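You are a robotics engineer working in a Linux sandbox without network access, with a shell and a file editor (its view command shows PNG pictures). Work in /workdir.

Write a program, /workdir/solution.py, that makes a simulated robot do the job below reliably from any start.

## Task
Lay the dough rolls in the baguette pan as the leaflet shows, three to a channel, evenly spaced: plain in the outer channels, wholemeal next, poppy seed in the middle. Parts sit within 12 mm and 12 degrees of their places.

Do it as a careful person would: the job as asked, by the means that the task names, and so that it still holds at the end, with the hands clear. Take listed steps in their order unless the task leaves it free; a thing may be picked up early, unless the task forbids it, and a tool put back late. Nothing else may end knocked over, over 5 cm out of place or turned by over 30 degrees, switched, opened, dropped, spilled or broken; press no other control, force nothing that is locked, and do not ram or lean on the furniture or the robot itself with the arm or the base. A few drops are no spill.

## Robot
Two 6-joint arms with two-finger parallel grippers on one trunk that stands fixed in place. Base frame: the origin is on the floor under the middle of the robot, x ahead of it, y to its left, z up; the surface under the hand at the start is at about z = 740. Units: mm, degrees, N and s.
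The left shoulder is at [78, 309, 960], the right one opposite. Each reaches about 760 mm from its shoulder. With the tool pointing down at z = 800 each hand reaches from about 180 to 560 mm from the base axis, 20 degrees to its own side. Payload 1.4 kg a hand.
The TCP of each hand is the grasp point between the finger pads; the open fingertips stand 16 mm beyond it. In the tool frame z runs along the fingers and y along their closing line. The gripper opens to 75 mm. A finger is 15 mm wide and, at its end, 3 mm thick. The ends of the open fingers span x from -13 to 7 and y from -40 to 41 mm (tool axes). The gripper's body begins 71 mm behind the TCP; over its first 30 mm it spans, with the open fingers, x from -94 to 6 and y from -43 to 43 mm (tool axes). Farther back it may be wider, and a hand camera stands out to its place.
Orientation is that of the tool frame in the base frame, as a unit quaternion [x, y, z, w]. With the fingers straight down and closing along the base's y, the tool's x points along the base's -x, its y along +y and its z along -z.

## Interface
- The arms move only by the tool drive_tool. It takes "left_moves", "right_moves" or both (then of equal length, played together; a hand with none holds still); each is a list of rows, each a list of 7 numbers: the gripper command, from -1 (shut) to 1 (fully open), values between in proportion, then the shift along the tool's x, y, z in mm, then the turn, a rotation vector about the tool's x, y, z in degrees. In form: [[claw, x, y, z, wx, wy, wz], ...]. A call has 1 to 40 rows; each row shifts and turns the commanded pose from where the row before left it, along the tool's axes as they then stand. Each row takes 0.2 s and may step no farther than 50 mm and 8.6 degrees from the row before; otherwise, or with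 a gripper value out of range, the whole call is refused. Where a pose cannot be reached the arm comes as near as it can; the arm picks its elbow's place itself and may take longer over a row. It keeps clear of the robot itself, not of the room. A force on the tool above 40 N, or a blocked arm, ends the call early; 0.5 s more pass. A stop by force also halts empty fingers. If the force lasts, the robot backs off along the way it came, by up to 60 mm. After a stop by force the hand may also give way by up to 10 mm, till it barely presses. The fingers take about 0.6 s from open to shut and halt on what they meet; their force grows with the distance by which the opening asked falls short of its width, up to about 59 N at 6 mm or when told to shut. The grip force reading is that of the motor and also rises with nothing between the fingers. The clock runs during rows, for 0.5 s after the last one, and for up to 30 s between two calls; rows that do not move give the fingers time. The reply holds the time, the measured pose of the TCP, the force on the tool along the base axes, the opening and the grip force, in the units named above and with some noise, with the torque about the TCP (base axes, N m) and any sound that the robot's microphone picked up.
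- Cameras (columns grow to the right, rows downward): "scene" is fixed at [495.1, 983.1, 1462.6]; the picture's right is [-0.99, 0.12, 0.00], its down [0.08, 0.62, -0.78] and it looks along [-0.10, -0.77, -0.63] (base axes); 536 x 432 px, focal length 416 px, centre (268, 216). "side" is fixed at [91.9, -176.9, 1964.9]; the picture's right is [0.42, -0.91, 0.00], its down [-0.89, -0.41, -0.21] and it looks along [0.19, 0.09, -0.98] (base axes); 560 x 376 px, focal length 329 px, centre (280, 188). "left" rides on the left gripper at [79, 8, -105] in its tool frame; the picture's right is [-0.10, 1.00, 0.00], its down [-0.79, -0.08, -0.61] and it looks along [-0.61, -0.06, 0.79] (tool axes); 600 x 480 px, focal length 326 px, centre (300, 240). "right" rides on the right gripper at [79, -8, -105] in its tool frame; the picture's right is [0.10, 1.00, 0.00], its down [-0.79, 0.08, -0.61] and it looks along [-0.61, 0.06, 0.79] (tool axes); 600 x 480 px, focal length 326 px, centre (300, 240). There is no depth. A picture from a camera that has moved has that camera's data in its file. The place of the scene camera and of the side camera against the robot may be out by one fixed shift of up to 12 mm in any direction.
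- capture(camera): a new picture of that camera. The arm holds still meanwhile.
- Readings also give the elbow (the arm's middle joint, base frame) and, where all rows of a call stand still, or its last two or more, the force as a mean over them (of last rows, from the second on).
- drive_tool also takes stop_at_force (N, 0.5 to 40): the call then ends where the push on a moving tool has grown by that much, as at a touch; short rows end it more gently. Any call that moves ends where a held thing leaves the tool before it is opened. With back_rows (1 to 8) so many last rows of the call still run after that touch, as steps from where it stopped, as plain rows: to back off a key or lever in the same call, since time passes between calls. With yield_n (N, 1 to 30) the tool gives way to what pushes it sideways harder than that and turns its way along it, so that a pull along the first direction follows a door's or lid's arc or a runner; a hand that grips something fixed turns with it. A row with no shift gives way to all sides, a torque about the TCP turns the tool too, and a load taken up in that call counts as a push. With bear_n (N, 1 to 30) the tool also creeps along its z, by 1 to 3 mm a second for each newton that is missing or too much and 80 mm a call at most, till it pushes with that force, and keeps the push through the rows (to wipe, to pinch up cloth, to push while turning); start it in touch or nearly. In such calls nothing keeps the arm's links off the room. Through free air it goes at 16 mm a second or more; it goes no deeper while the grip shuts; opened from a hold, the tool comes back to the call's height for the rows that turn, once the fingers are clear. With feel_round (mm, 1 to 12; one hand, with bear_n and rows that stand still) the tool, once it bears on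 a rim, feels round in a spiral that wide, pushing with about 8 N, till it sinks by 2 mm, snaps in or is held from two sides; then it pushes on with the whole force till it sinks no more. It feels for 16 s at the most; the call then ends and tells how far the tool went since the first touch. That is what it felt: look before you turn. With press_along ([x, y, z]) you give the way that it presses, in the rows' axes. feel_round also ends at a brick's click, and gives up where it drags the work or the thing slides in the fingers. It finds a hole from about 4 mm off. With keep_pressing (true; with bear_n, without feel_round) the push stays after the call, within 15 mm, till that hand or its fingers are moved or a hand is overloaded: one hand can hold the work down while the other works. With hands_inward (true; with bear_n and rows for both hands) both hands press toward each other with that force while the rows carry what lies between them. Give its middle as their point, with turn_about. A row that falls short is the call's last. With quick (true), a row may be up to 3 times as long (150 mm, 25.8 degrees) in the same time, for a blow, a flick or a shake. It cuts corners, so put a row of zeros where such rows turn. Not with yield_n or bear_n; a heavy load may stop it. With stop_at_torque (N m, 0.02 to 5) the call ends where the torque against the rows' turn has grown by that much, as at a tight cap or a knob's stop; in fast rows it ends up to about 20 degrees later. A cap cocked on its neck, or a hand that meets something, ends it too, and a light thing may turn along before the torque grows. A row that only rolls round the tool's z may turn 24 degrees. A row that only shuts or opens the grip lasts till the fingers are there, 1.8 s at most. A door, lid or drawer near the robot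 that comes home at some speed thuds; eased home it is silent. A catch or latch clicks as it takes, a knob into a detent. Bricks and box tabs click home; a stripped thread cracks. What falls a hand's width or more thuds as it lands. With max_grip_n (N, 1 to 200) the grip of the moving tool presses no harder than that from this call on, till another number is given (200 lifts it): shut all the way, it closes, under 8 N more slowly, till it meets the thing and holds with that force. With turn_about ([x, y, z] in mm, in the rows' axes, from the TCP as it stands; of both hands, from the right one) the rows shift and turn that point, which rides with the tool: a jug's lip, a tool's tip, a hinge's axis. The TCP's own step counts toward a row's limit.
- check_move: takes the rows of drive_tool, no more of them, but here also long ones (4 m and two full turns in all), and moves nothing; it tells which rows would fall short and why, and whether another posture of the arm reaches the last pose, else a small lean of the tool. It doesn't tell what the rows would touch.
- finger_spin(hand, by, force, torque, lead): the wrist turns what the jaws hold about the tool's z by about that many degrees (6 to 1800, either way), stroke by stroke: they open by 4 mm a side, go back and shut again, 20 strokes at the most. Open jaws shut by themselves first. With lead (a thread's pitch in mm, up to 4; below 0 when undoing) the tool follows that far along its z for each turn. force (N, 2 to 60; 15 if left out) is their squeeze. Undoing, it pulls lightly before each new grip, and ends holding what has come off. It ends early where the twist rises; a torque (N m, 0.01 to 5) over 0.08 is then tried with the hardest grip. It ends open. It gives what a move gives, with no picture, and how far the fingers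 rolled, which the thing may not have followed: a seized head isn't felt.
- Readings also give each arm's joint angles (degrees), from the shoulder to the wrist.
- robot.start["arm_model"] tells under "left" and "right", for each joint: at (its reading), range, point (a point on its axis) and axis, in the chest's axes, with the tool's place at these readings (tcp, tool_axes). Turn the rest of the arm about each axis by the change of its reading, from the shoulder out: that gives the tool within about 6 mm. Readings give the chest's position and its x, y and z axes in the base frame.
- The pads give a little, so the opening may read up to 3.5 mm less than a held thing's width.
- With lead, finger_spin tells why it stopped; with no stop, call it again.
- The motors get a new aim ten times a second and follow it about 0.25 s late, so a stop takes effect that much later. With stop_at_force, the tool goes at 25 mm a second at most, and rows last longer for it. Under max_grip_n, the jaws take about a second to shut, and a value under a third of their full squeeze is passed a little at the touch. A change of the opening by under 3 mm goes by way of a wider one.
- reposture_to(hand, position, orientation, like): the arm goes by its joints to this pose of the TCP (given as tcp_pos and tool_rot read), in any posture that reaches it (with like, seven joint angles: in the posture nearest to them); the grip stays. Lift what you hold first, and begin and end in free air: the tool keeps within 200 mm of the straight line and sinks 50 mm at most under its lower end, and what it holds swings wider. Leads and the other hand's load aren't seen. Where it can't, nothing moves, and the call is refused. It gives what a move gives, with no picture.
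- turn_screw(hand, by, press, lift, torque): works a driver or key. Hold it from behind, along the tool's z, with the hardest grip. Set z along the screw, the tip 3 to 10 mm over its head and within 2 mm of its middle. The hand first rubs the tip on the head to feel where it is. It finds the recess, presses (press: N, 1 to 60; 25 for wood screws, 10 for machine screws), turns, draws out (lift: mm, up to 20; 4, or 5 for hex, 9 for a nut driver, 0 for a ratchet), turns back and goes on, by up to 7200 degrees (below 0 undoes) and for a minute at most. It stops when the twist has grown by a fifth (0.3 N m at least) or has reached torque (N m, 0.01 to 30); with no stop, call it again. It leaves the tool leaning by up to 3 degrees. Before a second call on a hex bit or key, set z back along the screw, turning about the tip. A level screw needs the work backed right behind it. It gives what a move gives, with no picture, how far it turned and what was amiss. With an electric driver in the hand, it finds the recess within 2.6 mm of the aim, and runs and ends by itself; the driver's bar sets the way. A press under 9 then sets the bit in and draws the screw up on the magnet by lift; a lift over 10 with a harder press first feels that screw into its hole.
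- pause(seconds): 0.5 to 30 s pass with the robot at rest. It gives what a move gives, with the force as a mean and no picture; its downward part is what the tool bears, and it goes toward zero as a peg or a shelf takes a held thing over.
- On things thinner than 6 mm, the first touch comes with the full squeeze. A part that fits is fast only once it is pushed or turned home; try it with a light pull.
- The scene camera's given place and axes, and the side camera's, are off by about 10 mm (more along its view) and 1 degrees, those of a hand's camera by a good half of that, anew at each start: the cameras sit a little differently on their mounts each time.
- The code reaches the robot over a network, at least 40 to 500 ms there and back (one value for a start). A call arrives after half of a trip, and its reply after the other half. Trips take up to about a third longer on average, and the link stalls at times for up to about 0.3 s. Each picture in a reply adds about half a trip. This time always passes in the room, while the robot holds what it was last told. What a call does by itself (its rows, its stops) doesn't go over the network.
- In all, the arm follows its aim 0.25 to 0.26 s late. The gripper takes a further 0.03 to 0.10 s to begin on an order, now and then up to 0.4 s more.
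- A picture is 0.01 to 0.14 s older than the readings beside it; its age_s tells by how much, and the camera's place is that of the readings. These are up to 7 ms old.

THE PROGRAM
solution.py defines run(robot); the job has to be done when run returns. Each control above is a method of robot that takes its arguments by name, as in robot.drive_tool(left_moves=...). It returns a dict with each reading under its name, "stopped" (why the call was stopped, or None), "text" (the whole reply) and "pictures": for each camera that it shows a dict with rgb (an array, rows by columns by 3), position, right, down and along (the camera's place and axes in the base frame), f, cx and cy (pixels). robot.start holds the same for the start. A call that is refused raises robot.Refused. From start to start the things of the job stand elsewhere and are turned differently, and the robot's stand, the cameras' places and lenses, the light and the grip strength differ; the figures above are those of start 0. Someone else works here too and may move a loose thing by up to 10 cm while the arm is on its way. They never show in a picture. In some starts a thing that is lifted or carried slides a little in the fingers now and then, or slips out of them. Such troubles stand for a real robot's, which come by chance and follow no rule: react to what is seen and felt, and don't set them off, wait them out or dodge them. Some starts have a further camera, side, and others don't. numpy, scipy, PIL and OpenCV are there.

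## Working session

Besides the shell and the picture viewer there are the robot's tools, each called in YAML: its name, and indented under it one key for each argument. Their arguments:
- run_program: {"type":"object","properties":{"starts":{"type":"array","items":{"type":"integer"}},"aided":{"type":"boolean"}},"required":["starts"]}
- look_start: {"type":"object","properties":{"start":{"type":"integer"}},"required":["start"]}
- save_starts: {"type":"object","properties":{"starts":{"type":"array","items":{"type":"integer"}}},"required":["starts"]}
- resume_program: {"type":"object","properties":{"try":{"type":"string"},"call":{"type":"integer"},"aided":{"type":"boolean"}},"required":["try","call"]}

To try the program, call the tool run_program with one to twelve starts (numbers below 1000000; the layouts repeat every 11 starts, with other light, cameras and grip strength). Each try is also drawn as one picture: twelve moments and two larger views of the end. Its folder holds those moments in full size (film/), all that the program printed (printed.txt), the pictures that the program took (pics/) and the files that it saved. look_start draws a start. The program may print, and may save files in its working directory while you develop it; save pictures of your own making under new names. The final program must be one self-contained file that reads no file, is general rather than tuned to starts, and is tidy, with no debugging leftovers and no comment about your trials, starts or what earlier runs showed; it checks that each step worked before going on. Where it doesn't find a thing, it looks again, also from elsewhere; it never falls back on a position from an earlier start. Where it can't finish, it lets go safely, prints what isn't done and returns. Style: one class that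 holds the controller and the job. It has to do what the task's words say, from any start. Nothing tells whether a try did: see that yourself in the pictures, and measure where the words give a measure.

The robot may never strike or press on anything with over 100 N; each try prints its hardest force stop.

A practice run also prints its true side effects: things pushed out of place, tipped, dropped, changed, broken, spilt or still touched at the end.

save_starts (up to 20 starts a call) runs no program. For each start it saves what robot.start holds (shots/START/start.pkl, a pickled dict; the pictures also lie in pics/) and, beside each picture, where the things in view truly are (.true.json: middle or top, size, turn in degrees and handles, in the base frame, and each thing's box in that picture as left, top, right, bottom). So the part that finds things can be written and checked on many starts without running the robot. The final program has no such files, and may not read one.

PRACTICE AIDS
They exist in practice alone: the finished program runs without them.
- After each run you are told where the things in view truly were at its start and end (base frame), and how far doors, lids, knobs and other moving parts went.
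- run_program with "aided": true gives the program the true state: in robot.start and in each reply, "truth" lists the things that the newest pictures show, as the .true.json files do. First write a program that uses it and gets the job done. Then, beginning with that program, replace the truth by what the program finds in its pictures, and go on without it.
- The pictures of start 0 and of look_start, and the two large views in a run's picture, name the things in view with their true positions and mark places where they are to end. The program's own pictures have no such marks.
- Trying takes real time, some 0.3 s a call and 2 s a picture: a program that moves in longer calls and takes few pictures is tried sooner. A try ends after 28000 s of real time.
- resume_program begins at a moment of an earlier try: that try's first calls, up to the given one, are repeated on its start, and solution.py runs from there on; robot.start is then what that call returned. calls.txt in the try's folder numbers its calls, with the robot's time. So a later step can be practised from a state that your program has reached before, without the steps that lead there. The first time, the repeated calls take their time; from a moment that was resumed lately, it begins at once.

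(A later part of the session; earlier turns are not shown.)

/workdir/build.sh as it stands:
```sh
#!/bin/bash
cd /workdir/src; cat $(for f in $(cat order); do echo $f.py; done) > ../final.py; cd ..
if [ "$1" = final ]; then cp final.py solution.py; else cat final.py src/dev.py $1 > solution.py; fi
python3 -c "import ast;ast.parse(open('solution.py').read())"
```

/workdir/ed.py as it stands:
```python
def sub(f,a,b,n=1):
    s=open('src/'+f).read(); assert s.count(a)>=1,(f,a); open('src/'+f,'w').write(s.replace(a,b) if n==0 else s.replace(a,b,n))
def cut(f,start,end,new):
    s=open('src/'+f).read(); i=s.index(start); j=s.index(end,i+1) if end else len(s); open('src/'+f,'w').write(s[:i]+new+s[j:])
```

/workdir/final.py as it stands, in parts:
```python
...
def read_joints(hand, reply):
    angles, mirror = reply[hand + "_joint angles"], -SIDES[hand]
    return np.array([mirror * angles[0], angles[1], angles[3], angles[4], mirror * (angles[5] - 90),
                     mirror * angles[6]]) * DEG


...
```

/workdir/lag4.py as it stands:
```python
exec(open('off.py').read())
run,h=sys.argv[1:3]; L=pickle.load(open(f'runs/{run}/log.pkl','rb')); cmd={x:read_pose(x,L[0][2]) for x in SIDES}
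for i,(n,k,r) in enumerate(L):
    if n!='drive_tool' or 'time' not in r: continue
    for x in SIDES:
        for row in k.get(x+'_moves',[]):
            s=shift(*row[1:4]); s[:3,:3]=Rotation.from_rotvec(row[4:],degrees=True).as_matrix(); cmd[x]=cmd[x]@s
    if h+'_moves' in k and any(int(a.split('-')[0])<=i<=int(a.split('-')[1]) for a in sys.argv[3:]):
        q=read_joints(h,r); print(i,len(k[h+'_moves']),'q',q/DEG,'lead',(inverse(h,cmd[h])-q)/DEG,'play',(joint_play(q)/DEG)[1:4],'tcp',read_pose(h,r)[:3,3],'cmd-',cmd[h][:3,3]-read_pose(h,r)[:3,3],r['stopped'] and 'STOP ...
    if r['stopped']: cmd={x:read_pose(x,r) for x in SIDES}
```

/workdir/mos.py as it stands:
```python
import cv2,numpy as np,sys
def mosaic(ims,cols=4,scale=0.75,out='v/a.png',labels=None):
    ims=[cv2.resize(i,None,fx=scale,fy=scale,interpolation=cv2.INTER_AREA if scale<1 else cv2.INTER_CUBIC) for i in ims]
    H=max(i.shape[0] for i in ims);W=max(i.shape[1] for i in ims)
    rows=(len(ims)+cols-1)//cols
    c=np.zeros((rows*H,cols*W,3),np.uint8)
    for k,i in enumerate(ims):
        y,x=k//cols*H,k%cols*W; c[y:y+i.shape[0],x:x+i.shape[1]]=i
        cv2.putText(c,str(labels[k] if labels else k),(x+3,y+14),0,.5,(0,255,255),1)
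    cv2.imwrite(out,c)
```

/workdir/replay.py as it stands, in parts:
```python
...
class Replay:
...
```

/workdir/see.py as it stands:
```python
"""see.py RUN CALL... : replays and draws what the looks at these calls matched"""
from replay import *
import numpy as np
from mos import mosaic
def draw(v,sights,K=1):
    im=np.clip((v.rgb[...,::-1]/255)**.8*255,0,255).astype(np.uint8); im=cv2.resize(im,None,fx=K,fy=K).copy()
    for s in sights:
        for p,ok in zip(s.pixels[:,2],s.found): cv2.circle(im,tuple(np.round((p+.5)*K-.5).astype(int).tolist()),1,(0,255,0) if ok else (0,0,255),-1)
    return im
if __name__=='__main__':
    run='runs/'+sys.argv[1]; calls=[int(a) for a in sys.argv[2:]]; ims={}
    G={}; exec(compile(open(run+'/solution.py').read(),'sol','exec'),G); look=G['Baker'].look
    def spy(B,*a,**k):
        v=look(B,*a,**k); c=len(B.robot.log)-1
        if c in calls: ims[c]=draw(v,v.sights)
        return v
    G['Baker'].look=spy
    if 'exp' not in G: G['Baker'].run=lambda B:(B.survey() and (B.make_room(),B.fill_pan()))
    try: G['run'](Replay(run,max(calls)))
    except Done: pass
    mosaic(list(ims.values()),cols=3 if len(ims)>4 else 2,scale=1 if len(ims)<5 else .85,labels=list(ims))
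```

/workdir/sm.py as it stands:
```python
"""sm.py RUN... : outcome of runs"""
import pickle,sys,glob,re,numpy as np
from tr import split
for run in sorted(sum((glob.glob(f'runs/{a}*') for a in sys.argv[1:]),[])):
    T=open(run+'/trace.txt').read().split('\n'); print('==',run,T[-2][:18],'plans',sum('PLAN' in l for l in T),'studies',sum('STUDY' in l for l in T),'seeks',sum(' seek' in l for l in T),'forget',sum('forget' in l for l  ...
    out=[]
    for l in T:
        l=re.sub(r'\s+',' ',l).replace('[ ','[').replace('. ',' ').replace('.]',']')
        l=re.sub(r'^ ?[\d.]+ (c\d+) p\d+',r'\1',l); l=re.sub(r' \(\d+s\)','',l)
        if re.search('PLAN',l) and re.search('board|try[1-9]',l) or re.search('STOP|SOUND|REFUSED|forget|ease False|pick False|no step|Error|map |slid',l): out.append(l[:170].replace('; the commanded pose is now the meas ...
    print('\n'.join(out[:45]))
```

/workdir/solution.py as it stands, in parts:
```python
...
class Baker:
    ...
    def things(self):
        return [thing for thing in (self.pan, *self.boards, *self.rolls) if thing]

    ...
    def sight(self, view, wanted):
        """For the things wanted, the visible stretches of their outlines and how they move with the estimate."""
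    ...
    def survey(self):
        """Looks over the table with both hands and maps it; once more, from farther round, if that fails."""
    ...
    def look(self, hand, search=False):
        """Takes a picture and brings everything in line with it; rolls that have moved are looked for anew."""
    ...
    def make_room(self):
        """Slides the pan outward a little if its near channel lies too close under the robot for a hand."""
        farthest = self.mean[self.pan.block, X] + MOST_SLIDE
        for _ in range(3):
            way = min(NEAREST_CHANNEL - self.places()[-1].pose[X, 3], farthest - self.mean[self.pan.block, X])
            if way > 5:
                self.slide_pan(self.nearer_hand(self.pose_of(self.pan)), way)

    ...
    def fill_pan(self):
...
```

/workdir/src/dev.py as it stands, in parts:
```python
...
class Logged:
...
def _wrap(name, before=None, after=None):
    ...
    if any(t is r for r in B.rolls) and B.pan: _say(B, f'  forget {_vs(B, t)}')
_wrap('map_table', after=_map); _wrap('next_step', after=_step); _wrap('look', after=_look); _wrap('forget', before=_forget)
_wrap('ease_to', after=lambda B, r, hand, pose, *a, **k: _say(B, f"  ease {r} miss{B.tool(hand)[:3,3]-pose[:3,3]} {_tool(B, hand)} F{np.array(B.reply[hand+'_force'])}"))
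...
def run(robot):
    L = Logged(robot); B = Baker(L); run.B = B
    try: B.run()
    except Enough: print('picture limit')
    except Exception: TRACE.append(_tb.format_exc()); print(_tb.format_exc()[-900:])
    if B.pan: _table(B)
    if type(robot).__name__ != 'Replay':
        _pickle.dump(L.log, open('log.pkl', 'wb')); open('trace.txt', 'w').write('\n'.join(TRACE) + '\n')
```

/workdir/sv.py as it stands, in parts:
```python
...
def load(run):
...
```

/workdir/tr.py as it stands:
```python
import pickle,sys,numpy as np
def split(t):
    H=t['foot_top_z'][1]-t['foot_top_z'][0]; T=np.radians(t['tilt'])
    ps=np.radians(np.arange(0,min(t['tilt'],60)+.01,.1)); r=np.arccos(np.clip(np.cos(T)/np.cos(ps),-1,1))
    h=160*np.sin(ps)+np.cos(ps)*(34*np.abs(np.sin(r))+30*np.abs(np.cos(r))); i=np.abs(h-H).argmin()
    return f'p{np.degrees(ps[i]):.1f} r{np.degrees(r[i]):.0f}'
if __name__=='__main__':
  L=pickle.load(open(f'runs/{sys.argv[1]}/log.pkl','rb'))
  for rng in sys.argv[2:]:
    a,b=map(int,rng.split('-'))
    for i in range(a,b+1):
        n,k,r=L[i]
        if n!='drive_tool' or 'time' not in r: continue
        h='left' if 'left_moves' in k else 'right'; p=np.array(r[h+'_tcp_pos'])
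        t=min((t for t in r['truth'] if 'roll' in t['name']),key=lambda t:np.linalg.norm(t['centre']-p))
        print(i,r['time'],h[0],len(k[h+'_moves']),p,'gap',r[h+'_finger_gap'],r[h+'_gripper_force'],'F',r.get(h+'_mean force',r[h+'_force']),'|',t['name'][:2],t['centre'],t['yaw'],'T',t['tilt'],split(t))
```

```bash
cd /workdir; cat > st1.py <<'E'
from replay import *
import numpy as np
from mos import mosaic
from see import draw
run='runs/023_start3'; G={}; exec(compile(open(run+'/solution.py').read(),'sol','exec'),G); look=G['Baker'].look; ims=[]
DEG=np.pi/180; np.set_printoptions(precision=1,suppress=True,linewidth=190)
def spy(B,hand,*a,**k):
    c=len(B.robot.log)
    if c not in (152,240): return look(B,hand,*a,**k)
    snap=B.snap; v=snap(hand); L=B.robot.log
    q1=v.joints.copy(); q0=G['read_joints'](hand,[l[2] for l in L[:c-1] if 'time' in l[2]][-1]); print(c,'from',q0/DEG,'to',q1/DEG)
    def score(q):
        v.joints=q; S=B.sight(v,B.things())
        return sum((G['edge_scores'](v,s.thing.kind,s.pixels,s.normals,5).max(1)-.7).sum() for s in S if s.thing.kind in G['KINDS'])
    print([ (round(float(s),2),round(score(q0+(q1-q0)*s))) for s in np.linspace(0,1.1,34)])
    rng=np.random.default_rng(0)
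    for j in range(6):
        r=[(round(score(q1+np.eye(6)[j]*d*DEG)),int(d)) for d in np.arange(-24,25,1)]; print(j,max(r))
    v.joints=q1; B.snap=lambda h:v; r=look(B,hand,*a,**k); B.snap=snap; return r
G['Baker'].look=spy; G['Baker'].run=lambda B:(B.survey() and (B.make_room(),B.fill_pan()))
try: G['run'](Replay(run,240))
except Done: pass
E
python3 st1.py; python3 - <<'E'
import pickle
L=pickle.load(open('/workdir/runs/023_start3/log.pkl','rb'))
print(L[240][2]['truth'][:3]); print(L[240][2]['text'][:300], L[240][2]['taken'])
E
```

```text
152 from [ 16.4  79.6  25.4  43.9  -5.7 -79.7] to [ 15.6  58.7  51.1  40.6  -6.5 -80.3]
[(0.0, -23), (0.03, -23), (0.07, -23), (0.1, -22), (0.13, -22), (0.17, -22), (0.2, -24), (0.23, -25), (0.27, -23), (0.3, -23), (0.33, -24), (0.37, -24), (0.4, -27), (0.43, -27), (0.47, -26), (0.5, -27), (0.53, -24), (0.57, -23), (0.6, -17), (0.63, -15), (0.67, -16), (0.7, -16), (0.73, -19), (0.77, -25), (0.8, -30), (0.83, -30), (0.87, -32), (0.9, -32), (0.93, -31), (0.97, -33), (1.0, -34), (1.03, -35), (1.07, -38), (1.1, -38)]
0 (0, 24)
1 (9, -10)
2 (86, -8)
3 (36, -4)
4 (-27, 6)
5 (-2, -22)
240 from [ 55.5 -10.6  94.8  79.6   0.5   0.8] to [ 24.3  69.1  26.2  72.1  -7.6 -63.8]
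[(0.0, -40), (0.03, -37), (0.07, -36), (0.1, -47), (0.13, -48), (0.17, -46), (0.2, -40), (0.23, -39), (0.27, -36), (0.3, -34), (0.33, -42), (0.37, -39), (0.4, -40), (0.43, -41), (0.47, -38), (0.5, -36), (0.53, -34), (0.57, -32), (0.6, -29), (0.63, -23), (0.67, -26), (0.7, -24), (0.73, -24), (0.77, -23), (0.8, -36), (0.83, -45), (0.87, -42), (0.9, -45), (0.93, -38), (0.97, -36), (1.0, -40), (1.03, -48), (1.07, -49), (1.1, -49)]
0 (0, 24)
1 (6, 10)
2 (84, 10)
3 (20, 12)
4 (-10, -23)
5 (-28, -9)
[{'name': 'five channel baguette pan', 'centre': [359.0, 45.0, 757.0], 'size': [602.0, 410.0, 34.0], 'yaw': -90.0, 'tilt': 0, 'foot_top_z': [740.0, 774.0]}, {'name': 'plain dough roll', 'centre': [159.0, 507.0, 767.0], 'size': [160.0, 34.0, 30.0], 'yaw': -88.0, 'tilt': 1, 'foot_top_z': [752.0, 782.0]}, {'name': 'poppy seed dough roll', 'centre': [217.0, 506.0, 767.0], 'size': [160.0, 34.0, 30.0], 'yaw': -91.0, 'tilt': 1, 'foot_top_z': [752.0, 782.0]}]
taken 
```

```bash
cd /workdir; python3 - <<'E'
import pickle
L=pickle.load(open('runs/023_start3/log.pkl','rb'))
R={i:[[round(float(x),3) for x in r] for r in L[i][1]['left_moves']] for i in (149,150,151)}
open('exp11.py','w').write(f'R={R}\n'+'''
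def run(robot):
    L = Logged(robot)
    def show(r, tag): print(tag, r['time'], r['left_tcp_pos'], r['left_joint angles'], r['left_force'])
    def cap():
        p = L.capture(camera='left')['pictures']['left']; print('   cap', np.round(p['position'], 1), p['age_s'])
    for c in (149, 150, 151):
        show(L.drive_tool(left_moves=R[c], max_grip_n=12), c); cap()
        if c > 149:
            cap(); show(L.pause(seconds=1), 'pause'); cap()
    _pickle.dump(L.log, open('log.pkl', 'wb'))
''')
E
./build.sh exp11.py; sed -n '146,150p' runs/023_start3/calls.txt | cut -c1-100
```

```text
146 332.6 s capture
147 335.2 s drive_tool
148 335.4 s capture
149 337.6 s drive_tool
150 338.9 s drive_tool
```

resume_program:
  try: "023_start3"
  call: 147
  aided: true

```text
start 3: the program ran to its end; ended at 342 s after 12 calls; force stops 0; side effects: none; picture: runs/024_start3/film.png
truly, at the start (base frame, mm): five channel baguette pan middle [330.0, 45.0, 757.0], turned -90.0 degrees; plain dough roll middle [159.0, 507.0, 767.0], turned -88.0 degrees; poppy seed dough roll middle [217.0, 506.0, 767.0], turned -91.0 degrees; wholemeal dough roll middle [276.0, 512.0, 767.0], turned -88.0 degrees; plain dough roll middle [334.0, 515.0, 767.0], turned -88.0 degrees; wholemeal dough roll middle [666.0, 326.0, 756.0], turned 14.0 degrees; wholemeal dough roll middle [683.0, 465.0, 755.0], turned 98.0 degrees; plain dough roll middle [448.0, 519.0, 767.0], turned -48.0 degrees; poppy seed dough roll middle [569.0, 512.0, 767.0], turned -89.0 degrees; wholemeal dough roll middle [195.0, -386.0, 767.0], turned -94.0 degrees; plain dough roll middle [253.0, -387.0, 767.0], turned -93.0 degrees; plain dough roll middle [312.0, -388.0, 767.0], turned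 -96.0 degrees; poppy seed dough roll middle [363.0, -459.0, 767.0], turned 87.0 degrees; wholemeal dough roll middle [429.0, -396.0, 767.0], turned -95.0 degrees; plain dough roll middle [527.0, -463.0, 767.0], turned 33.0 degrees; wholemeal dough roll middle [675.0, -294.0, 755.0], turned 127.0 degrees
truly, at the end (base frame, mm): five channel baguette pan middle [356.0, 46.0, 757.0], turned -90.0 degrees; plain dough roll middle [159.0, 507.0, 767.0], turned -88.0 degrees; poppy seed dough roll middle [217.0, 506.0, 767.0], turned -91.0 degrees; wholemeal dough roll middle [276.0, 512.0, 767.0], turned -88.0 degrees; plain dough roll middle [334.0, 515.0, 767.0], turned -88.0 degrees; wholemeal dough roll middle [666.0, 326.0, 756.0], turned 14.0 degrees; wholemeal dough roll middle [683.0, 465.0, 755.0], turned 98.0 degrees; plain dough roll middle [512.0, 237.0, 761.0], turned 89.0 degrees; poppy seed dough roll middle [569.0, 512.0, 767.0], turned -89.0 degrees; wholemeal dough roll middle [195.0, -386.0, 767.0], turned -94.0 degrees; plain dough roll middle [253.0, -387.0, 767.0], turned -93.0 degrees; plain dough roll middle [514.0, 41.0, 761.0], turned 87.0 degrees; poppy seed dough roll middle [363.0, -459.0, 767.0], turned 87.0 degrees; wholemeal dough roll middle [429.0, -396.0, 767.0], turned -95.0 degrees; plain dough roll middle [511.0, -149.0, 761.0], turned -91.0 degrees; wholemeal dough roll middle [675.0, -294.0, 755.0], turned 127.0 degrees
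149 332.6 [680.0, 453.7, 775.4] [-16.3, 77.1, 0.0, 32.6, 41.7, 95.7, 80.2] [-8.7, -3.5, 1.8]
   cap [643.3 352.9 850.3] 0.139
150 334.2 [695.2, 458.8, 792.4] [-16.3, 79.5, 0.0, 25.4, 43.2, 95.8, 79.8] [-6.5, -3.5, 4.7]
   cap [651.4 355.9 857.5] 0.127
   cap [647.6 354.8 849.1] 0.14
pause 336.4 [685.8, 456.0, 775.6] [-16.3, 79.7, 0.0, 27.7, 43.2, 95.8, 79.8] [-18.5, -6.2, 5.1]
   cap [647.2 354.7 849. ] 0.14
151 339.2 [653.0, 440.2, 851.8] [-15.6, 58.8, 0.0, 51.4, 40.7, 96.4, 80.5] [8.3, 2.3, 0.2]
   cap [615.4 339.  925.5] 0.116
   cap [615.6 339.  925.6] 0.129
pause 341.5 [652.6, 440.0, 850.0] [-15.6, 58.8, 0.0, 51.9, 40.2, 96.4, 80.5] [7.9, 3.0, -0.3]
   cap [614.5 338.5 923.7] 0.13
```

```bash
cd /workdir; python3 - <<'E'
import glob,cv2
from mos import mosaic
F=sorted((f for f in glob.glob('runs/024_start3/pics/*_left.png') if '/000_' not in f),key=lambda f:int(f.split('/')[-1].split('_')[0]))[-7:]
print(F); mosaic([cv2.imread(f) for f in F],cols=4,scale=.5,labels=[f.split('/')[-1] for f in F])
E
```

```text
['runs/024_start3/pics/182_left.png', 'runs/024_start3/pics/184_left.png', 'runs/024_start3/pics/185_left.png', 'runs/024_start3/pics/187_left.png', 'runs/024_start3/pics/189_left.png', 'runs/024_start3/pics/190_left.png', 'runs/024_start3/pics/193_left.png']
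```

View /workdir/v/a.png

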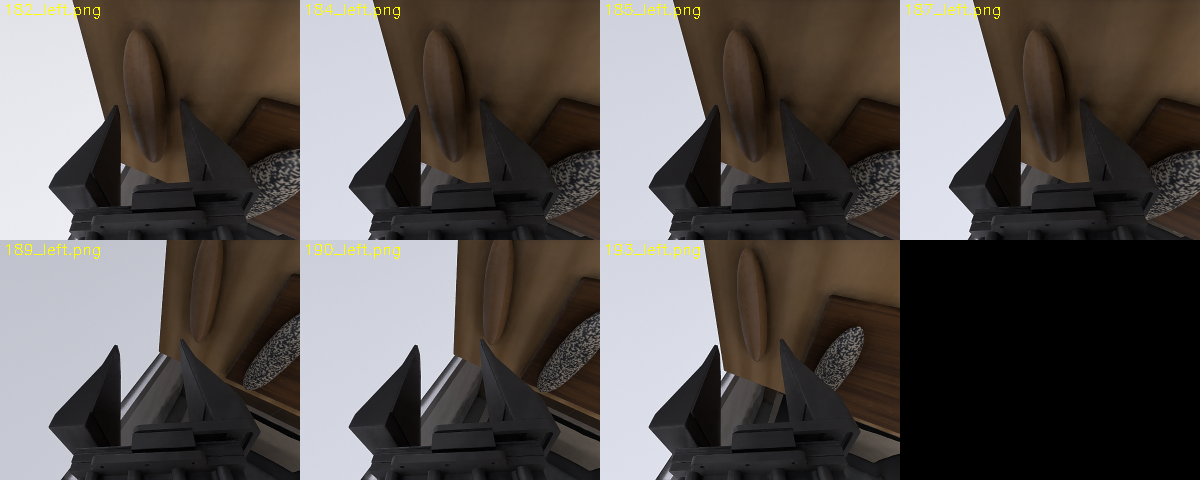

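```bash
cd /workdir; cat > st2.py <<'E'
exec(open('off.py').read())
import re
rows=[]
for run in sorted(glob.glob('runs/01[89]_*')+glob.glob('runs/02[0-35-9]_*')+glob.glob('runs/0[3-9]*')):
    if not os.path.exists(run+'/trace.txt'): continue
    L=pickle.load(open(run+'/log.pkl','rb'))
    for l in open(run+'/trace.txt'):
        m=re.search(r' c(\d+) p\d+ +look (\w) n\d+ \[(.*?)\]',l)
        if not m: continue
        c=int(m[1]); h='left' if m[2]=='l' else 'right'; f=[int(x) for k,x in re.findall(r'(\w\w)(\d+)',m[3]) if k!='fi']
        if not f or L[c][0]!='capture': continue
        E=[read_joints(h,x[2])[2]/DEG for x in L[:c] if x[0]=='drive_tool' and 'time' in x[2] and h+'_moves' in x[1]][-2:]
        rows.append((run[5:],c,max(f),E[0],E[-1]))
A=np.array([r[2:] for r in rows])
for lo,hi in ((0,26),(26,30),(30,34),(34,38),(38,44),(44,55),(55,200)):
    k=(A[:,1:].min(1)>=lo)&(A[:,1:].min(1)<hi); print(lo,hi,k.sum(),'bad',(A[k,0]<55).sum())
print([(r[0],r[1],r[2],round(r[3]),round(r[4])) for r in rows if r[2]<55])
E
python3 st2.py; python3 sm.py 023_start1 | head -48
```

```text
0 26 17 bad 3
26 30 33 bad 4
30 34 37 bad 0
34 38 60 bad 0
38 44 73 bad 1
44 55 170 bad 0
55 200 1131 bad 6
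[('018_start0', 661, 54, 86, 42), ('019_start3', 216, 54, 28, 36), ('019_start3', 840, 33, 95, 25), ('019_start3', 842, 50, 25, 84), ('019_start6', 429, 28, 101, 79), ('019_start6', 451, 44, 62, 113), ('019_start6', 487, 51, 95, 66), ('021_start3', 29, 31, 95, 67), ('021_start3', 48, 31, 96, 68), ('023_start1', 435, 53, 74, 60), ('023_start3', 152, 18, 25, 51), ('023_start3', 170, 15, 27, 50), ('023_start3', 240, 9, 96, 26), ('023_start3', 311, 22, 26, 49)]
== runs/023_start1 1231.5 c558 p181 e plans 29 studies 9 seeks 40 forget 10 Not done: no roll lies right in channel 1 at 0 mm, channel 3 at 190 mm, channel 3 at 0 mm, channel 4 at -190 mm, channel 4 at 0 mm, channel 5 at 190 mm
c26 map pan [427.5 84 ] y-0.1 true [429.0, 85.0, 757.0] rolls 12
c152 ease False miss[2.6 0.9 10.4] [568.5 537.5 784.2] lean-5 pitch-16 F[6.2 2.5 -1.1]
c154 pick False gap 55.2
c154 PLAN left wh[567 539 765] y84 p-0 t0(1.00) |err[-2.2 2 -0.1] y0 T1 -> 5 try1 cost5.5 s-2 lean-8 pitch-16 depth7.0 gap55
c182 forget po[754 601 759] y18 p10 t0(0.95) |err[1.3 5.4 -1.5] y1 T12
c184 pick False gap 43.3
c186 PLAN left po[750 598 761] y17 p9 t0(0.16) |err[-2.8 2.2 0.6] y0 T12 -> tow try1 cost17.5 s-68 lean16 pitch-44 depth7.0 gap49
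c201 PLAN left po[673 569 765] y16 p-0 t0(0.93) |err[-3.2 1.8 -0.2] y-0 T1 -> board try2 cost39.6 s-18 lean4 pitch-40 depth7.0 gap54
c258 PLAN left po[495 540 765] y84 p-0 t-0(0.99) |err[-1.6 1.5 -0.4] y0 T1 -> 8 try3 cost3.2 s-13 lean0 pitch-8 depth7.0 gap55
 STOP call 309 stopped in row 12 (right hand): the held thing left the tool 
c309 forget wh[-0 0 8] y-0 p0 t-180(1.00) |err[-428 -84.9 -750.9] y-88 T6
c329 ease False miss[-9.9 -19.7 3.7] [689.3 -367.5 780.1] lean-20 pitch-32 F[-10.3 0.8 1 ]
c331 forget wh[727 -342 763] y13 p13 t0(1.00) |err[-7.1 6.3 0.7] y-4 T13
c331 pick False gap 54.7
c345 PLAN right wh[733 -347 763] y18 p11 t0(0.97) |err[-0.5 1.4 0.4] y1 T13 -> 10 try1 cost17.7 s-31 lean-20 pitch-34 depth7.0 gap54
c351 ease False miss[-8.8 -19.3 4.1] [697.3 -374.5 779.1] lean-19 pitch-34 F[-10.4 0.7 0.6]
c353 forget wh[734 -346 763] y18 p11 t0(0.99) |err[-6.5 3.6 1.3] y-4 T12
c353 pick False gap 53.8
c363 PLAN right wh[740 -349 762] y22 p10 t0(0.34) |err[-0.4 1.2 0.3] y-0 T12 -> board try2 cost36.6 s-31 lean-8 pitch-45 depth7.0 gap54
c369 ease False miss[-9.5 -24.5 5.1] [702.3 -383.9 776.8] lean-8 pitch-45 F[-9.1 1.5 1.1]
c371 pick False gap 53.8
c371 PLAN right wh[740 -349 761] y22 p11 t0(0.88) |err[-15.1 3.2 1.8] y-4 T10 -> board try3 cost17.6 s-43 lean-16 pitch-35 depth7.0 gap54
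c373 forget wh[740 -349 761] y22 p11 t-0(0.88) |err[-15.1 3.2 1.8] y-4 T10
c373 pick False gap 53.8
c383 PLAN right wh[754 -350 760] y26 p9 t-0(0.82) |err[-1.4 1.9 1.1] y0 T10 -> 10 try4 cost25.9 s-31 lean-24 pitch-35 depth7.0 gap46
c387 forget wh[754 -350 760] y26 p9 t-0(0.84) |err[-8.2 10.9 1.2] y-4 T50
c389 pick False gap 46.6
c399 PLAN right wh[764 -358 760] y30 p4 t-140(0.40) |err[1.8 3.4 1.4] y0 T50 -> board try5 cost47.5 s-42 lean-32 pitch-29 depth7.0 gap54
c403 forget wh[764 -357 760] y30 p5 t-140(0.66) |err[1.8 3.5 1.5] y0 T50
c405 pick False gap 53.8
c415 PLAN right wh[762 -359 759] y30 p7 t44(0.69) |err[-0.4 1.8 0.5] y-0 T50 -> board try6 cost45.2 s-19 lean-32 pitch-33 depth7.0 gap54
c419 forget wh[762 -359 759] y30 p7 t44(0.92) |err[-7.1 0.9 1.1] y-4 T43
c421 pick False gap 54.1
c431 PLAN right wh[769 -358 758] y34 p6 t40(0.79) |err[-0.5 2.2 -0 ] y0 T43 -> board try7 cost42.1 s-31 lean-24 pitch-44 depth7.0 gap54
c437 ease False miss[-10.1 -25 5.9] [734.2 -401.6 772 ] lean-24 pitch-45 F[-10.7 1.5 1.5]
c439 pick False gap 54.0
c439 PLAN right wh[769 -358 757] y34 p6 t40(0.95) |err[-6.3 2 2.1] y-6 T31 -> board try8 cost39.4 s-43 lean-24 pitch-38 depth7.0 gap46
c441 forget wh[769 -358 757] y34 p6 t40(0.95) |err[-6.3 2 2.1] y-6 T31
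c441 pick False gap 48.2
c484 PLAN left pl[759 392 754] y21 p-3 t-28(0.91) |err[1 1.3 -0.9] y-0 T31 -> board try0 cost15.6 s-30 lean-12 pitch-42 depth7.0 gap54
c507 PLAN left pl[401 554 765] y-7 p-0 t0(0.92) |err[-2.5 1.6 -0.5] y0 T1 -> 14 try1 cost3.2 s-1 lean0 pitch-8 depth7.0 gap55
c526 PLAN left pl[401 550 765] y-6 p-0 t-0(0.94) |err[-3.9 1 -0.2] y0 T1 -> 14 try2 cost3.0 s12 lean0 pitch-0 depth7.0 gap55
c543 no step; rolls 13 todo [2, 10, 11]
c553 forget po[426 87 760] y-92 p1 t-0(0.97) |err[-1.9 2 0.5] y0 T6
c557 no step; rolls 12 todo [2, 6, 8, 10, 11, 12]
```

```bash
cd /workdir; python3 lag4.py 023_start1 right 324-330 347-352 | cut -c1-175; python3 lag4.py 023_start1 left 149-152| cut -c1-175; sed -n '/ c305 /,/ c331 /p' runs/023_start1/trace.txt | cut -c1-160 | head -24
```

```text
324 13 q [ -1.2  55.8  62.7  25.   11.3 -19.4] lead [ 1.7  3.  -3.7  0.4 -1.6 -1.8] play [1.7 1.  0.9] tcp [ 646.9 -359.2  830.9] cmd- [12.1 20.3 -8.5] None
326 6 q [ -1.5  64.9  52.   26.4  11.  -19.7] lead [ 1.7  5.1 -6.8  3.5 -1.6 -1.9] play [1.8 1.  0.9] tcp [ 670.2 -362.6  801.9] cmd- [  6.8  21.4 -17.3] None
328 5 q [ -2.2  72.2  41.8  29.4   8.4 -23.1] lead [ 1.6  5.5 -7.8  3.9 -1.7 -2.1] play [1.8 1.  0.9] tcp [ 686.2 -365.2  782.8] cmd- [  4.4  21.2 -18.5] None
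329 6 q [ -2.4  74.9  37.8  30.4   8.3 -23.2] lead [  1.8   7.3 -11.2   5.9  -1.6  -2. ] play [1.9 1.  0.9] tcp [ 691.4 -367.   777. ] cmd- [  4.1  22.3 -20.2] None
330 8 q [ -3.   52.2  67.6  23.1   9.5 -20.9] lead [ 1.6  0.4 -2.1  0.3 -0.2 -0.9] play [1.7 1.  0.9] tcp [ 637.4 -373.   839.9] cmd- [10.  15.7  8.4] None
348 6 q [ -3.6  64.5  54.7  21.9   3.3 -27.9] lead [ 1.8  4.5 -6.2  3.5 -1.2 -1.9] play [1.8 1.  1. ] tcp [ 677.8 -369.   796.2] cmd- [  6.4  20.9 -15.7] None
350 5 q [ -3.7  71.2  44.8  24.8   3.3 -28. ] lead [ 1.8  5.7 -7.9  4.4 -1.2 -1.9] play [1.8 1.  1. ] tcp [ 693.9 -371.   781.2] cmd- [  4.   22.3 -19.4] None
351 6 q [ -3.7  74.5  39.8  26.5   3.3 -28. ] lead [ 1.8  6.5 -9.6  5.3 -1.2 -1.9] play [1.9 1.  1. ] tcp [ 699.8 -371.6  774.4] cmd- [  3.4  22.7 -19.9] None
352 8 q [ -5.   51.5  70.6  18.2   4.1 -26.7] lead [ 1.6  0.5 -2.3  0.7 -0.2 -0.5] play [1.7 1.  1. ] tcp [ 643.2 -382.4  836.3] cmd- [10.2 15.7  9. ] None
149 4 q [ 26.3  72.7  32.9  59.8  -9.6 -57.5] lead [ 0.3  1.7 -1.6 -0.8 -0.8  0.9] play [1.8 1.  0.9] tcp [568.8 541.1 787.7] cmd- [ 0.9  7.5 -7.7] None
150 3 q [ 26.5  75.3  29.3  59.5  -9.6 -57.3] lead [ 0.4  0.5  0.7 -0.7 -0.9  1.2] play [1.8 1.  0.9] tcp [575.4 547.1 782.1] cmd- [-5.2  5.1 -8.2] None
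151 5 q [ 26.5  74.2  32.   58.5  -9.9 -57. ] lead [ 0.4 -1.8  0.4  0.3 -0.7  1.1] play [1.8 1.  0.9] tcp [571.2 546.2 779.4] cmd- [-1.4  6.7 15.1] None
152 4 q [ 26.5  73.8  29.8  60.9  -9.7 -56.8] lead [ 0.3 -1.6  0.6 -0.3  0.5  0.9] play [1.8 1.  0.9] tcp [571.6 546.  792.6] cmd- [ 2.   2.8 12.7] None
 646.7 c305 p87   ease True miss[ 0.4  0.3 -0.9] [ 274.6 -360.6  773.4] lean0 pitch0 F[-2.7  0.5  1.1]
 649.5 c306 p87   gap 0 -> 33.4
 649.5 c306 p87   pick True gap 33.4
 651.9 c308 p88   look r n15 [fi76 wh100* pl100 bo82] wh[ 277. -362.  839.] y93 p-0 t0(1.00) |err[ 0.8  0.3 -0.3] y-0 T1
   STOP call 309 stopped in row 12 (right hand): the held thing left the tool; the commanded pose is now the measured one 
 656.0 c309 p88   forget wh[-0.  0.  8.] y-0 p0 t-180(1.00) |err[-428.   -84.9 -750.9] y-88 T6
 657.8 c310 p88   gap 75 -> 75.1
 657.8 c311 p89   look r n14 [fi88 pl75* po50 wh92 pl75 pa88 bo42] pl[ 333. -355.  765.] y94 p0 t-0(1.00) |err[ 1.5  0.5 -0.1] y-0 T3
 657.8 c311 p89 seek
 662.2 c313 p90   look r n14 [fi74 pl69* po50 wh63 pl91 pa88 bo79] pl[ 333. -355.  765.] y94 p0 t0(1.00) |err[ 1.5  0.5 -0.1] y-0 T3
 662.2 c313 p90 seek
 668.6 c315 p91   look r n14 [fi81 pl60* po73 wh90 pl86 pa38 bo72] pl[ 332. -355.  765.] y94 p0 t-0(1.00) |err[ 1.5  0.5 -0.1] y-0 T3
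 668.6 c315 p91 seek
 679.6 c318 p92   look l n14 [fi61 wh17 pl57 pl84* pa100 bo97] pl[759. 392. 754.] y21 p-3 t-32(0.54) |err[ 1.2  1.  -1. ] y-0 T31
 679.6 c318 p92 seek
 689.1 c321 p93   look r n14 [fi83 po74 pl77* wh75 pl90 pa87 bo72] pl[ 332. -355.  765.] y94 p0 t0(1.00) |err[ 1.5  0.6 -0.1] y-0 T3
 689.1 c321 p93 seek
 694.5 c323 p94   look r n14 [fi88 pl71* po58 wh64 wh88 pa96 bo86] pl[ 332. -355.  765.] y94 p0 t0(1.00) |err[ 1.5  0.6 -0. ] y-0 T3
 694.5 c323 p94 PLAN right wh[ 726. -345.  764.] y9 p13 t0(1.00) |err[ 0.1  1.2 -0.6] y-0 T13 -> 10 try0 cost16.4 s-31 lean-19 pitch-32 depth7.0 gap54 (1s)
 700.9 c325 p95   look r n14 [fi92 wh95* bo76] wh[ 726. -345.  764.] y9 p13 t0(1.00) |err[ 0.1  1.2 -0.6] y-0 T13
 704.2 c327 p96   look r n14 [fi95 wh40* bo73] wh[ 727. -342.  763.] y13 p13 t-0(1.00) |err[-0.1  4.3 -0.3] y1 T13
 709.1 c329 p96   ease False miss[ -9.9 -19.7   3.7] [ 689.3 -367.5  780.1] lean-20 pitch-32 F[-10.3   0.8   1. ]
 711.6 c331 p97   forget wh[ 727. -342.  763.] y13 p13 t0(1.00) |err[-7.1  6.3  0.7] y-4 T13
```

```bash
cd /workdir; cat where.py; python3 where.py 023_start1 285 -285 | tail -3
```

```text
"""where.py RUN x y : captures which show a point, best first -> crops"""
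from lag import *
from replay import files
import cv2
run='runs/'+sys.argv[1]; L=pickle.load(open(run+'/log.pkl','rb')); F=files(run); P=np.array([*map(float,sys.argv[2:4]),760]); O=[]
for i,f in F.items():
    p=next(iter(L[i][2]['pictures'].values())); d=P-p['position']; c=np.array([p['right'],p['down'],p['along']])@d
    if c[2]>30:
        u=c[:2]/c[2]*p['f']+[p['cx'],p['cy']]
        if 30<u[0]<570 and 20<u[1]<300: O.append((np.linalg.norm(d),i,u,np.degrees(np.arcsin(-d[2]/np.linalg.norm(d)))))
O.sort(key=lambda o:o[0]); print([(i,int(r),int(e)) for r,i,u,e in O][:20]); ims=[]
for r,i,u,e in O[:8]:
    im=np.pad(cv2.imread(F[i]),((130,130),(130,130),(0,0))); x,y=u.astype(int); im=np.clip((im[y:y+260,x:x+260]/255)**.75*290,0,255).astype(np.uint8).copy(); cv2.putText(im,str(i),(3,14),0,.5,(0,255,255)); ims.append(im)
ims+=[ims[0]*0]*(-len(ims)%4); cv2.imwrite('v/a.png',np.vstack([np.hstack(ims[i:i+4]) for i in range(0,len(ims),4)]))
[(311, 204, 77), (321, 316, 71), (313, 325, 64), (315, 328, 71), (548, 336, 55), (323, 348, 66), (22, 385, 67), (20, 438, 52), (16, 446, 55), (545, 591, 29)]
```

View /workdir/v/a.png

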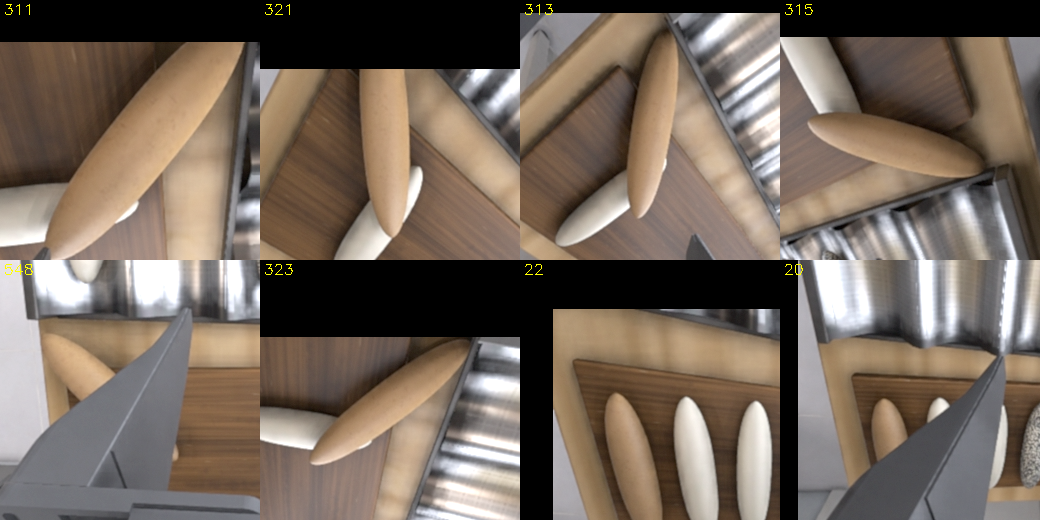

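```bash
cd /workdir; sed -n '/ c507 .*PLAN/,$p' runs/023_start1/trace.txt | cut -c1-165 | head -40; grep -n "seek\|PLAN" runs/023_start1/trace.txt | awk '{print $5}' | cut -c1-4 | uniq -c | tr '\n' ' '; grep -A12 "PLAN.*-> 2 " runs/023_start1/trace.txt | cut -c1-165
```

```text
1104.5 c507 p165 PLAN left pl[401. 554. 765.] y-7 p-0 t0(0.92) |err[-2.5  1.6 -0.5] y0 T1 -> 14 try1 cost3.2 s-1 lean0 pitch-8 depth7.0 gap55 (1s)
1110.8 c509 p166   look l n13 [fi58 pl100* po42 wh79 pl100 pa80 bo3] pl[401. 554. 765.] y-6 p-0 t0(0.92) |err[-3.1  1.8 -0.5] y1 T1
1114.2 c511 p167   look l n13 [fi56 pl100* po50 wh79 pl83 pa43 bo0] pl[401. 554. 765.] y-6 p-0 t0(0.92) |err[-3.   1.6 -0.4] y1 T1
1122.1 c515 p167   ease True miss[-2.5 -2.1 -1.2] [397.2 551.6 772.6] lean-0 pitch-8 F[-4.4 -2.6  0.4]
1124.9 c516 p167   gap 0 -> 33.3
1124.9 c516 p167   pick True gap 33.3
1127.5 c518 p168   look l n13 [fi53 pl100* po50 wh80 pl82 pa92 bo58] pl[388. 549. 835.] y-6 p-0 t-1(0.92) |err[-5.5  0.8 -0. ] y1 T0
1130.9 c520 p169   look l n13 [fi53 pl100* po50 wh79 pl90 pa100 bo55] pl[398. 547. 807.] y-5 p0 t3(0.92) |err[-3.8  0.9  0. ] y0 T4
1138.2 c523 p169   ease True miss[-0.7 -0.9  0.4] [399.6 549.9 778.9] lean3 pitch-6 F[-0.1 -1.4 -2.7]
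1139.8 c524 p169   gap 42 -> 42.5
1142.0 c526 p170   look l n13 [fi61 pl100* po50 wh95 pl70 pa78 bo72] pl[401. 550. 765.] y-6 p-0 t-0(0.94) |err[-3.9  1.  -0.2] y0 T1
1142.0 c526 p170 PLAN left pl[401. 550. 765.] y-6 p-0 t-0(0.94) |err[-3.9  1.  -0.2] y0 T1 -> 14 try2 cost3.0 s12 lean0 pitch-0 depth7.0 gap55 (1s)
1145.9 c528 p171   look l n13 [fi58 pl100* po44 wh90 pl76 pa95 bo71] pl[401. 550. 765.] y-6 p-1 t0(0.95) |err[-3.8  0.9 -0.2] y0 T1
1149.4 c530 p172   look l n13 [fi58 pl100* wh88 pl100 pa100 bo47] pl[401. 550. 765.] y-6 p-1 t0(0.96) |err[-3.7  0.9 -0.2] y0 T1
1154.2 c532 p172   ease True miss[-0.4 -0.3 -0.2] [412.8 548.4 774. ] lean-0 pitch-1 F[-0.9  0.   1.7]
1157.0 c533 p172   gap 0 -> 33.3
1157.0 c533 p172   pick True gap 33.3
1159.5 c535 p173   look l n13 [fi60 pl100* po40 wh90 pl59 pa24 bo100] pl[398. 547. 835.] y-6 p0 t-0(0.96) |err[-4.8 -0.1  1.1] y0 T1
1168.1 c538 p174   look l n13 [fi40 pl100* po33? po76 wh60 pa84] pl[269.  87. 797.] y-90 p-0 t-1(0.96) |err[-1.7 -0.3 -0.9] y1 T0
1173.2 c540 p174   ease True miss[ 0.   0.5 -0.1] [272.3  74.5 770.8] lean-0 pitch0 F[-2.3  3.3  0.6]
1174.5 c541 p174   gap 42 -> 41.5
1176.9 c543 p175   look l n13 [fi65 pl69* po83 pl88 po95 wh63 pa29] pl[272.  86. 759.] y-93 p-0 t-0(0.94) |err[-2.6 -1.9 -0.2] y1 T2
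1176.9 c543 p175 no step (1s); rolls 13 todo [2, 10, 11]
1176.9 c543 p175 inspect
1182.8 c545 p176   look l n13 [fi53 pl61 wh95 pl69* po96 po79 wh86 wh36 pl71 po100 wh40 pa97 bo44] pl[273.  86. 759.] y-93 p0 t-0(0.94) |err[-2.  -2.2 -0.1] y1 T2
1192.3 c548 p177   look r n13 [fi88 po63* wh95 pl84 pl74 pa84 bo82] po[ 429. -109.  759.] y-93 p-3 t-0(0.98) |err[ 0.1 -1.  -0.2] y-1 T4
1204.0 c551 p178   look l n13 [fi53 po71 wh100* po60 wh89 pl84 wh73 pl19 pl100 pa61] wh[507.  87. 758.] y-91 p-1 t-0(0.98) |err[-1.3  1.5 -0.9] y0 T10
1213.8 c553 p179   forget po[426.  87. 760.] y-92 p1 t-0(0.97) |err[-1.9  2.   0.5] y0 T6
1213.8 c553 p179   look l n12 [fi58 pl69 wh100* wh97 pl82 po34? wh54 pl50 pl79 pa100] wh[504. 276. 758.] y87 p-2 t0(0.98) |err[-1.7  0.2 -0.8] y1 T5
1213.8 c553 p179 STUDY po[428. 277. 759.] y89 p-1 t93(0.31) |err[-1.   1.6 -0.7] y0 T7 (1s)
1218.8 c555 p180   look l n12 [fi45 wh96 po75* pl100 wh87 pl97 wh50 pl71 pa100] po[428. 276. 759.] y89 p-2 t93(0.31) |err[-0.9  1.4 -0.5] y0 T7
1218.8 c555 p180   studied from -17 r217 found 0.75 share 1.00 -> 0:0.33 -180:0.06 -152:0.06 | err[-0.9  1.4 -0.5] y0 T7
1218.8 c555 p180 STUDY pl[272. 278. 759.] y89 p-2 t89(0.31) |err[-1.1 -0.2 -0.1] y0 T4 (1s)
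1224.8 c557 p181   look l n12 [fi55 pl76 wh95* pl100 po82 wh60 pa87 bo85] wh[349. 276. 759.] y89 p-2 t0(0.98) |err[-1.6 -1.2 -0. ] y1 T4
1224.8 c557 p181   studied from -2 r217 found 0.76 share 1.00 -> 0:0.33 -180:0.06 -152:0.06 | err[-1.2 -0.4 -0.2] y-0 T4
1224.8 c557 p181 no step (2s); rolls 12 todo [2, 6, 8, 10, 11, 12]
1231.5 c558 p181 estimated offsets 0:[1.2 2.2] 1:[ 0.1 -2. ] 2:[ 1.  -6.8] 3:[-1.5  1.2] 4:[ 0.3 -4.4] 5:[1.2 2.3] 6:[0.2 1.1] 7:[ 1.6 -4.2] 9:[-0.5  0.6] 12:[-0.   
      4 seek       8 PLAN       1 seek       7 PLAN       5 seek       1 PLAN       5 seek       1 PLAN       5 seek       2 PLAN       5 seek       1 PLAN       5 seek       1 PLAN       5 seek       1 PLAN       5 seek       3 PLAN       1 righ       3 left  188.3 c79 p27 PLAN right pl[ 586. -326.  766.] y76 p0 t0(1.00) |err[-0.1  1.2  0.4] y0 T1 -> 2 try0 cost12.9 s-28 lean-24 pitch-22 depth5.3 gap54 (1s)
 195.3 c81 p28   look r n15 [fi85 po100 wh98* pl100 wh81 pl64 pa86 bo48] wh[ 508. -344.  765.] y92 p0 t-0(1.00) |err[0.7 0.4 0. ] y-0 T1
 198.2 c83 p29   look r n15 [fi82 wh100 po100 pl100* wh77 pl82 pa86 bo73] pl[ 586. -326.  766.] y76 p0 t0(1.00) |err[-0.1  1.2  0.2] y0 T1
 205.7 c87 p29   ease True miss[ 2.4 -2.2  5.2] [ 581.4 -355.5  781.4] lean-25 pitch-22 F[-2.6 -1.   5.4]
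 209.2 c89 p29   gap 0 -> 33.1
 209.2 c89 p29   pick True gap 33.1
 211.7 c91 p30   look r n15 [fi81 pl94* po100 wh100 wh85 pa93 bo62] pl[ 551. -348.  820.] y81 p0 t0(1.00) |err[-0.1  0.5  0.6] y-0 T4
 218.4 c94 p31   look r n15 [fi81 pl94* pl100 pl86 pa77] pl[562.  65. 787.] y90 p1 t2(1.00) |err[-0.7  1.9  0.2] y0 T5
 227.5 c98 p31   ease True miss[ 1.5 -2.5 -0.1] [578.2  51.  777.3] lean-24 pitch-22 F[-3.7 -4.1  0.8]
 229.5 c99 p31   gap 42 -> 41.9
 232.0 c101 p32   look r n15 [fi88 pl80* pl60 pa62] pl[584.  80. 760.] y90 p-1 t-0(0.98) |err[0.2 2.6 0.2] y-1 T2
 232.0 c101 p32 PLAN left wh[508. 539. 765.] y85 p-0 t0(1.00) |err[-1.9  0.6 -0.1] y-0 T1 -> 3 try0 cost1.2 s-1 lean0 pitch-8 depth7.0 gap55 (0s)
 242.4 c104 p33   look l n15 [fi46 wh98* wh98 wh100 po100 po100 bo96] wh[508. 539. 765.] y85 p-0 t0(1.00) |err[-1.9  0.6 -0.1] y0 T1
```

```bash
cd /workdir; cat > snapfn.py <<'E'
def _snapshot(B):
    import copy
    memo = {id(a.open_view): None for a in B.arms.values()}
    for t in B.things() + B.lost: memo[id(t.pieces)] = t.pieces
    return copy.deepcopy({k: v for k, v in B.__dict__.items() if k not in ('robot', 'last_view', 'reply', 'rng')}, memo)
E
cat > snap.py <<'E'
from replay import *
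exec(open('snapfn.py').read())
run='runs/'+sys.argv[1]; G={}; exec(compile(open(run+'/solution.py').read(),'sol','exec'),G); look=G['Baker'].look; S={}
def spy(B,hand,search=False):
    S[len(B.robot.log)]=(_snapshot(B),search); return look(B,hand,search)
G['Baker'].look=spy; G['Baker'].run=lambda B:(B.survey() and (B.make_room(),B.fill_pan()))
try: G['run'](Replay(run))
except Done: pass
pickle.dump(S,open(run+'/snaps.pkl','wb')); print(run,len(S))
E
cat snapfn.py >> src/dev.py; python3 - <<'E'
from ed import *
sub('dev.py',"_wrap('look', after=_look)","SNAPS = {}\n_wrap('look', before=lambda B, hand, search=False: SNAPS.__setitem__(len(B.robot.log), (_snapshot(B), search)), after=_look)")
sub('dev.py',"open('trace.txt', 'w')","_pickle.dump(SNAPS, open('snaps.pkl', 'wb')); open('trace.txt', 'w')")
E
(python3 snap.py 023_start3 & python3 snap.py 023_start1; wait); ls -la runs/023_start?/snaps.pkl
```

```text
runs/023_start3 136
runs/023_start1 169
-rw-r--r-- 1 agent agent 74867369 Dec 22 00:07 runs/023_start1/snaps.pkl
-rw-r--r-- 1 agent agent 66581662 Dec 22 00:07 runs/023_start3/snaps.pkl
```

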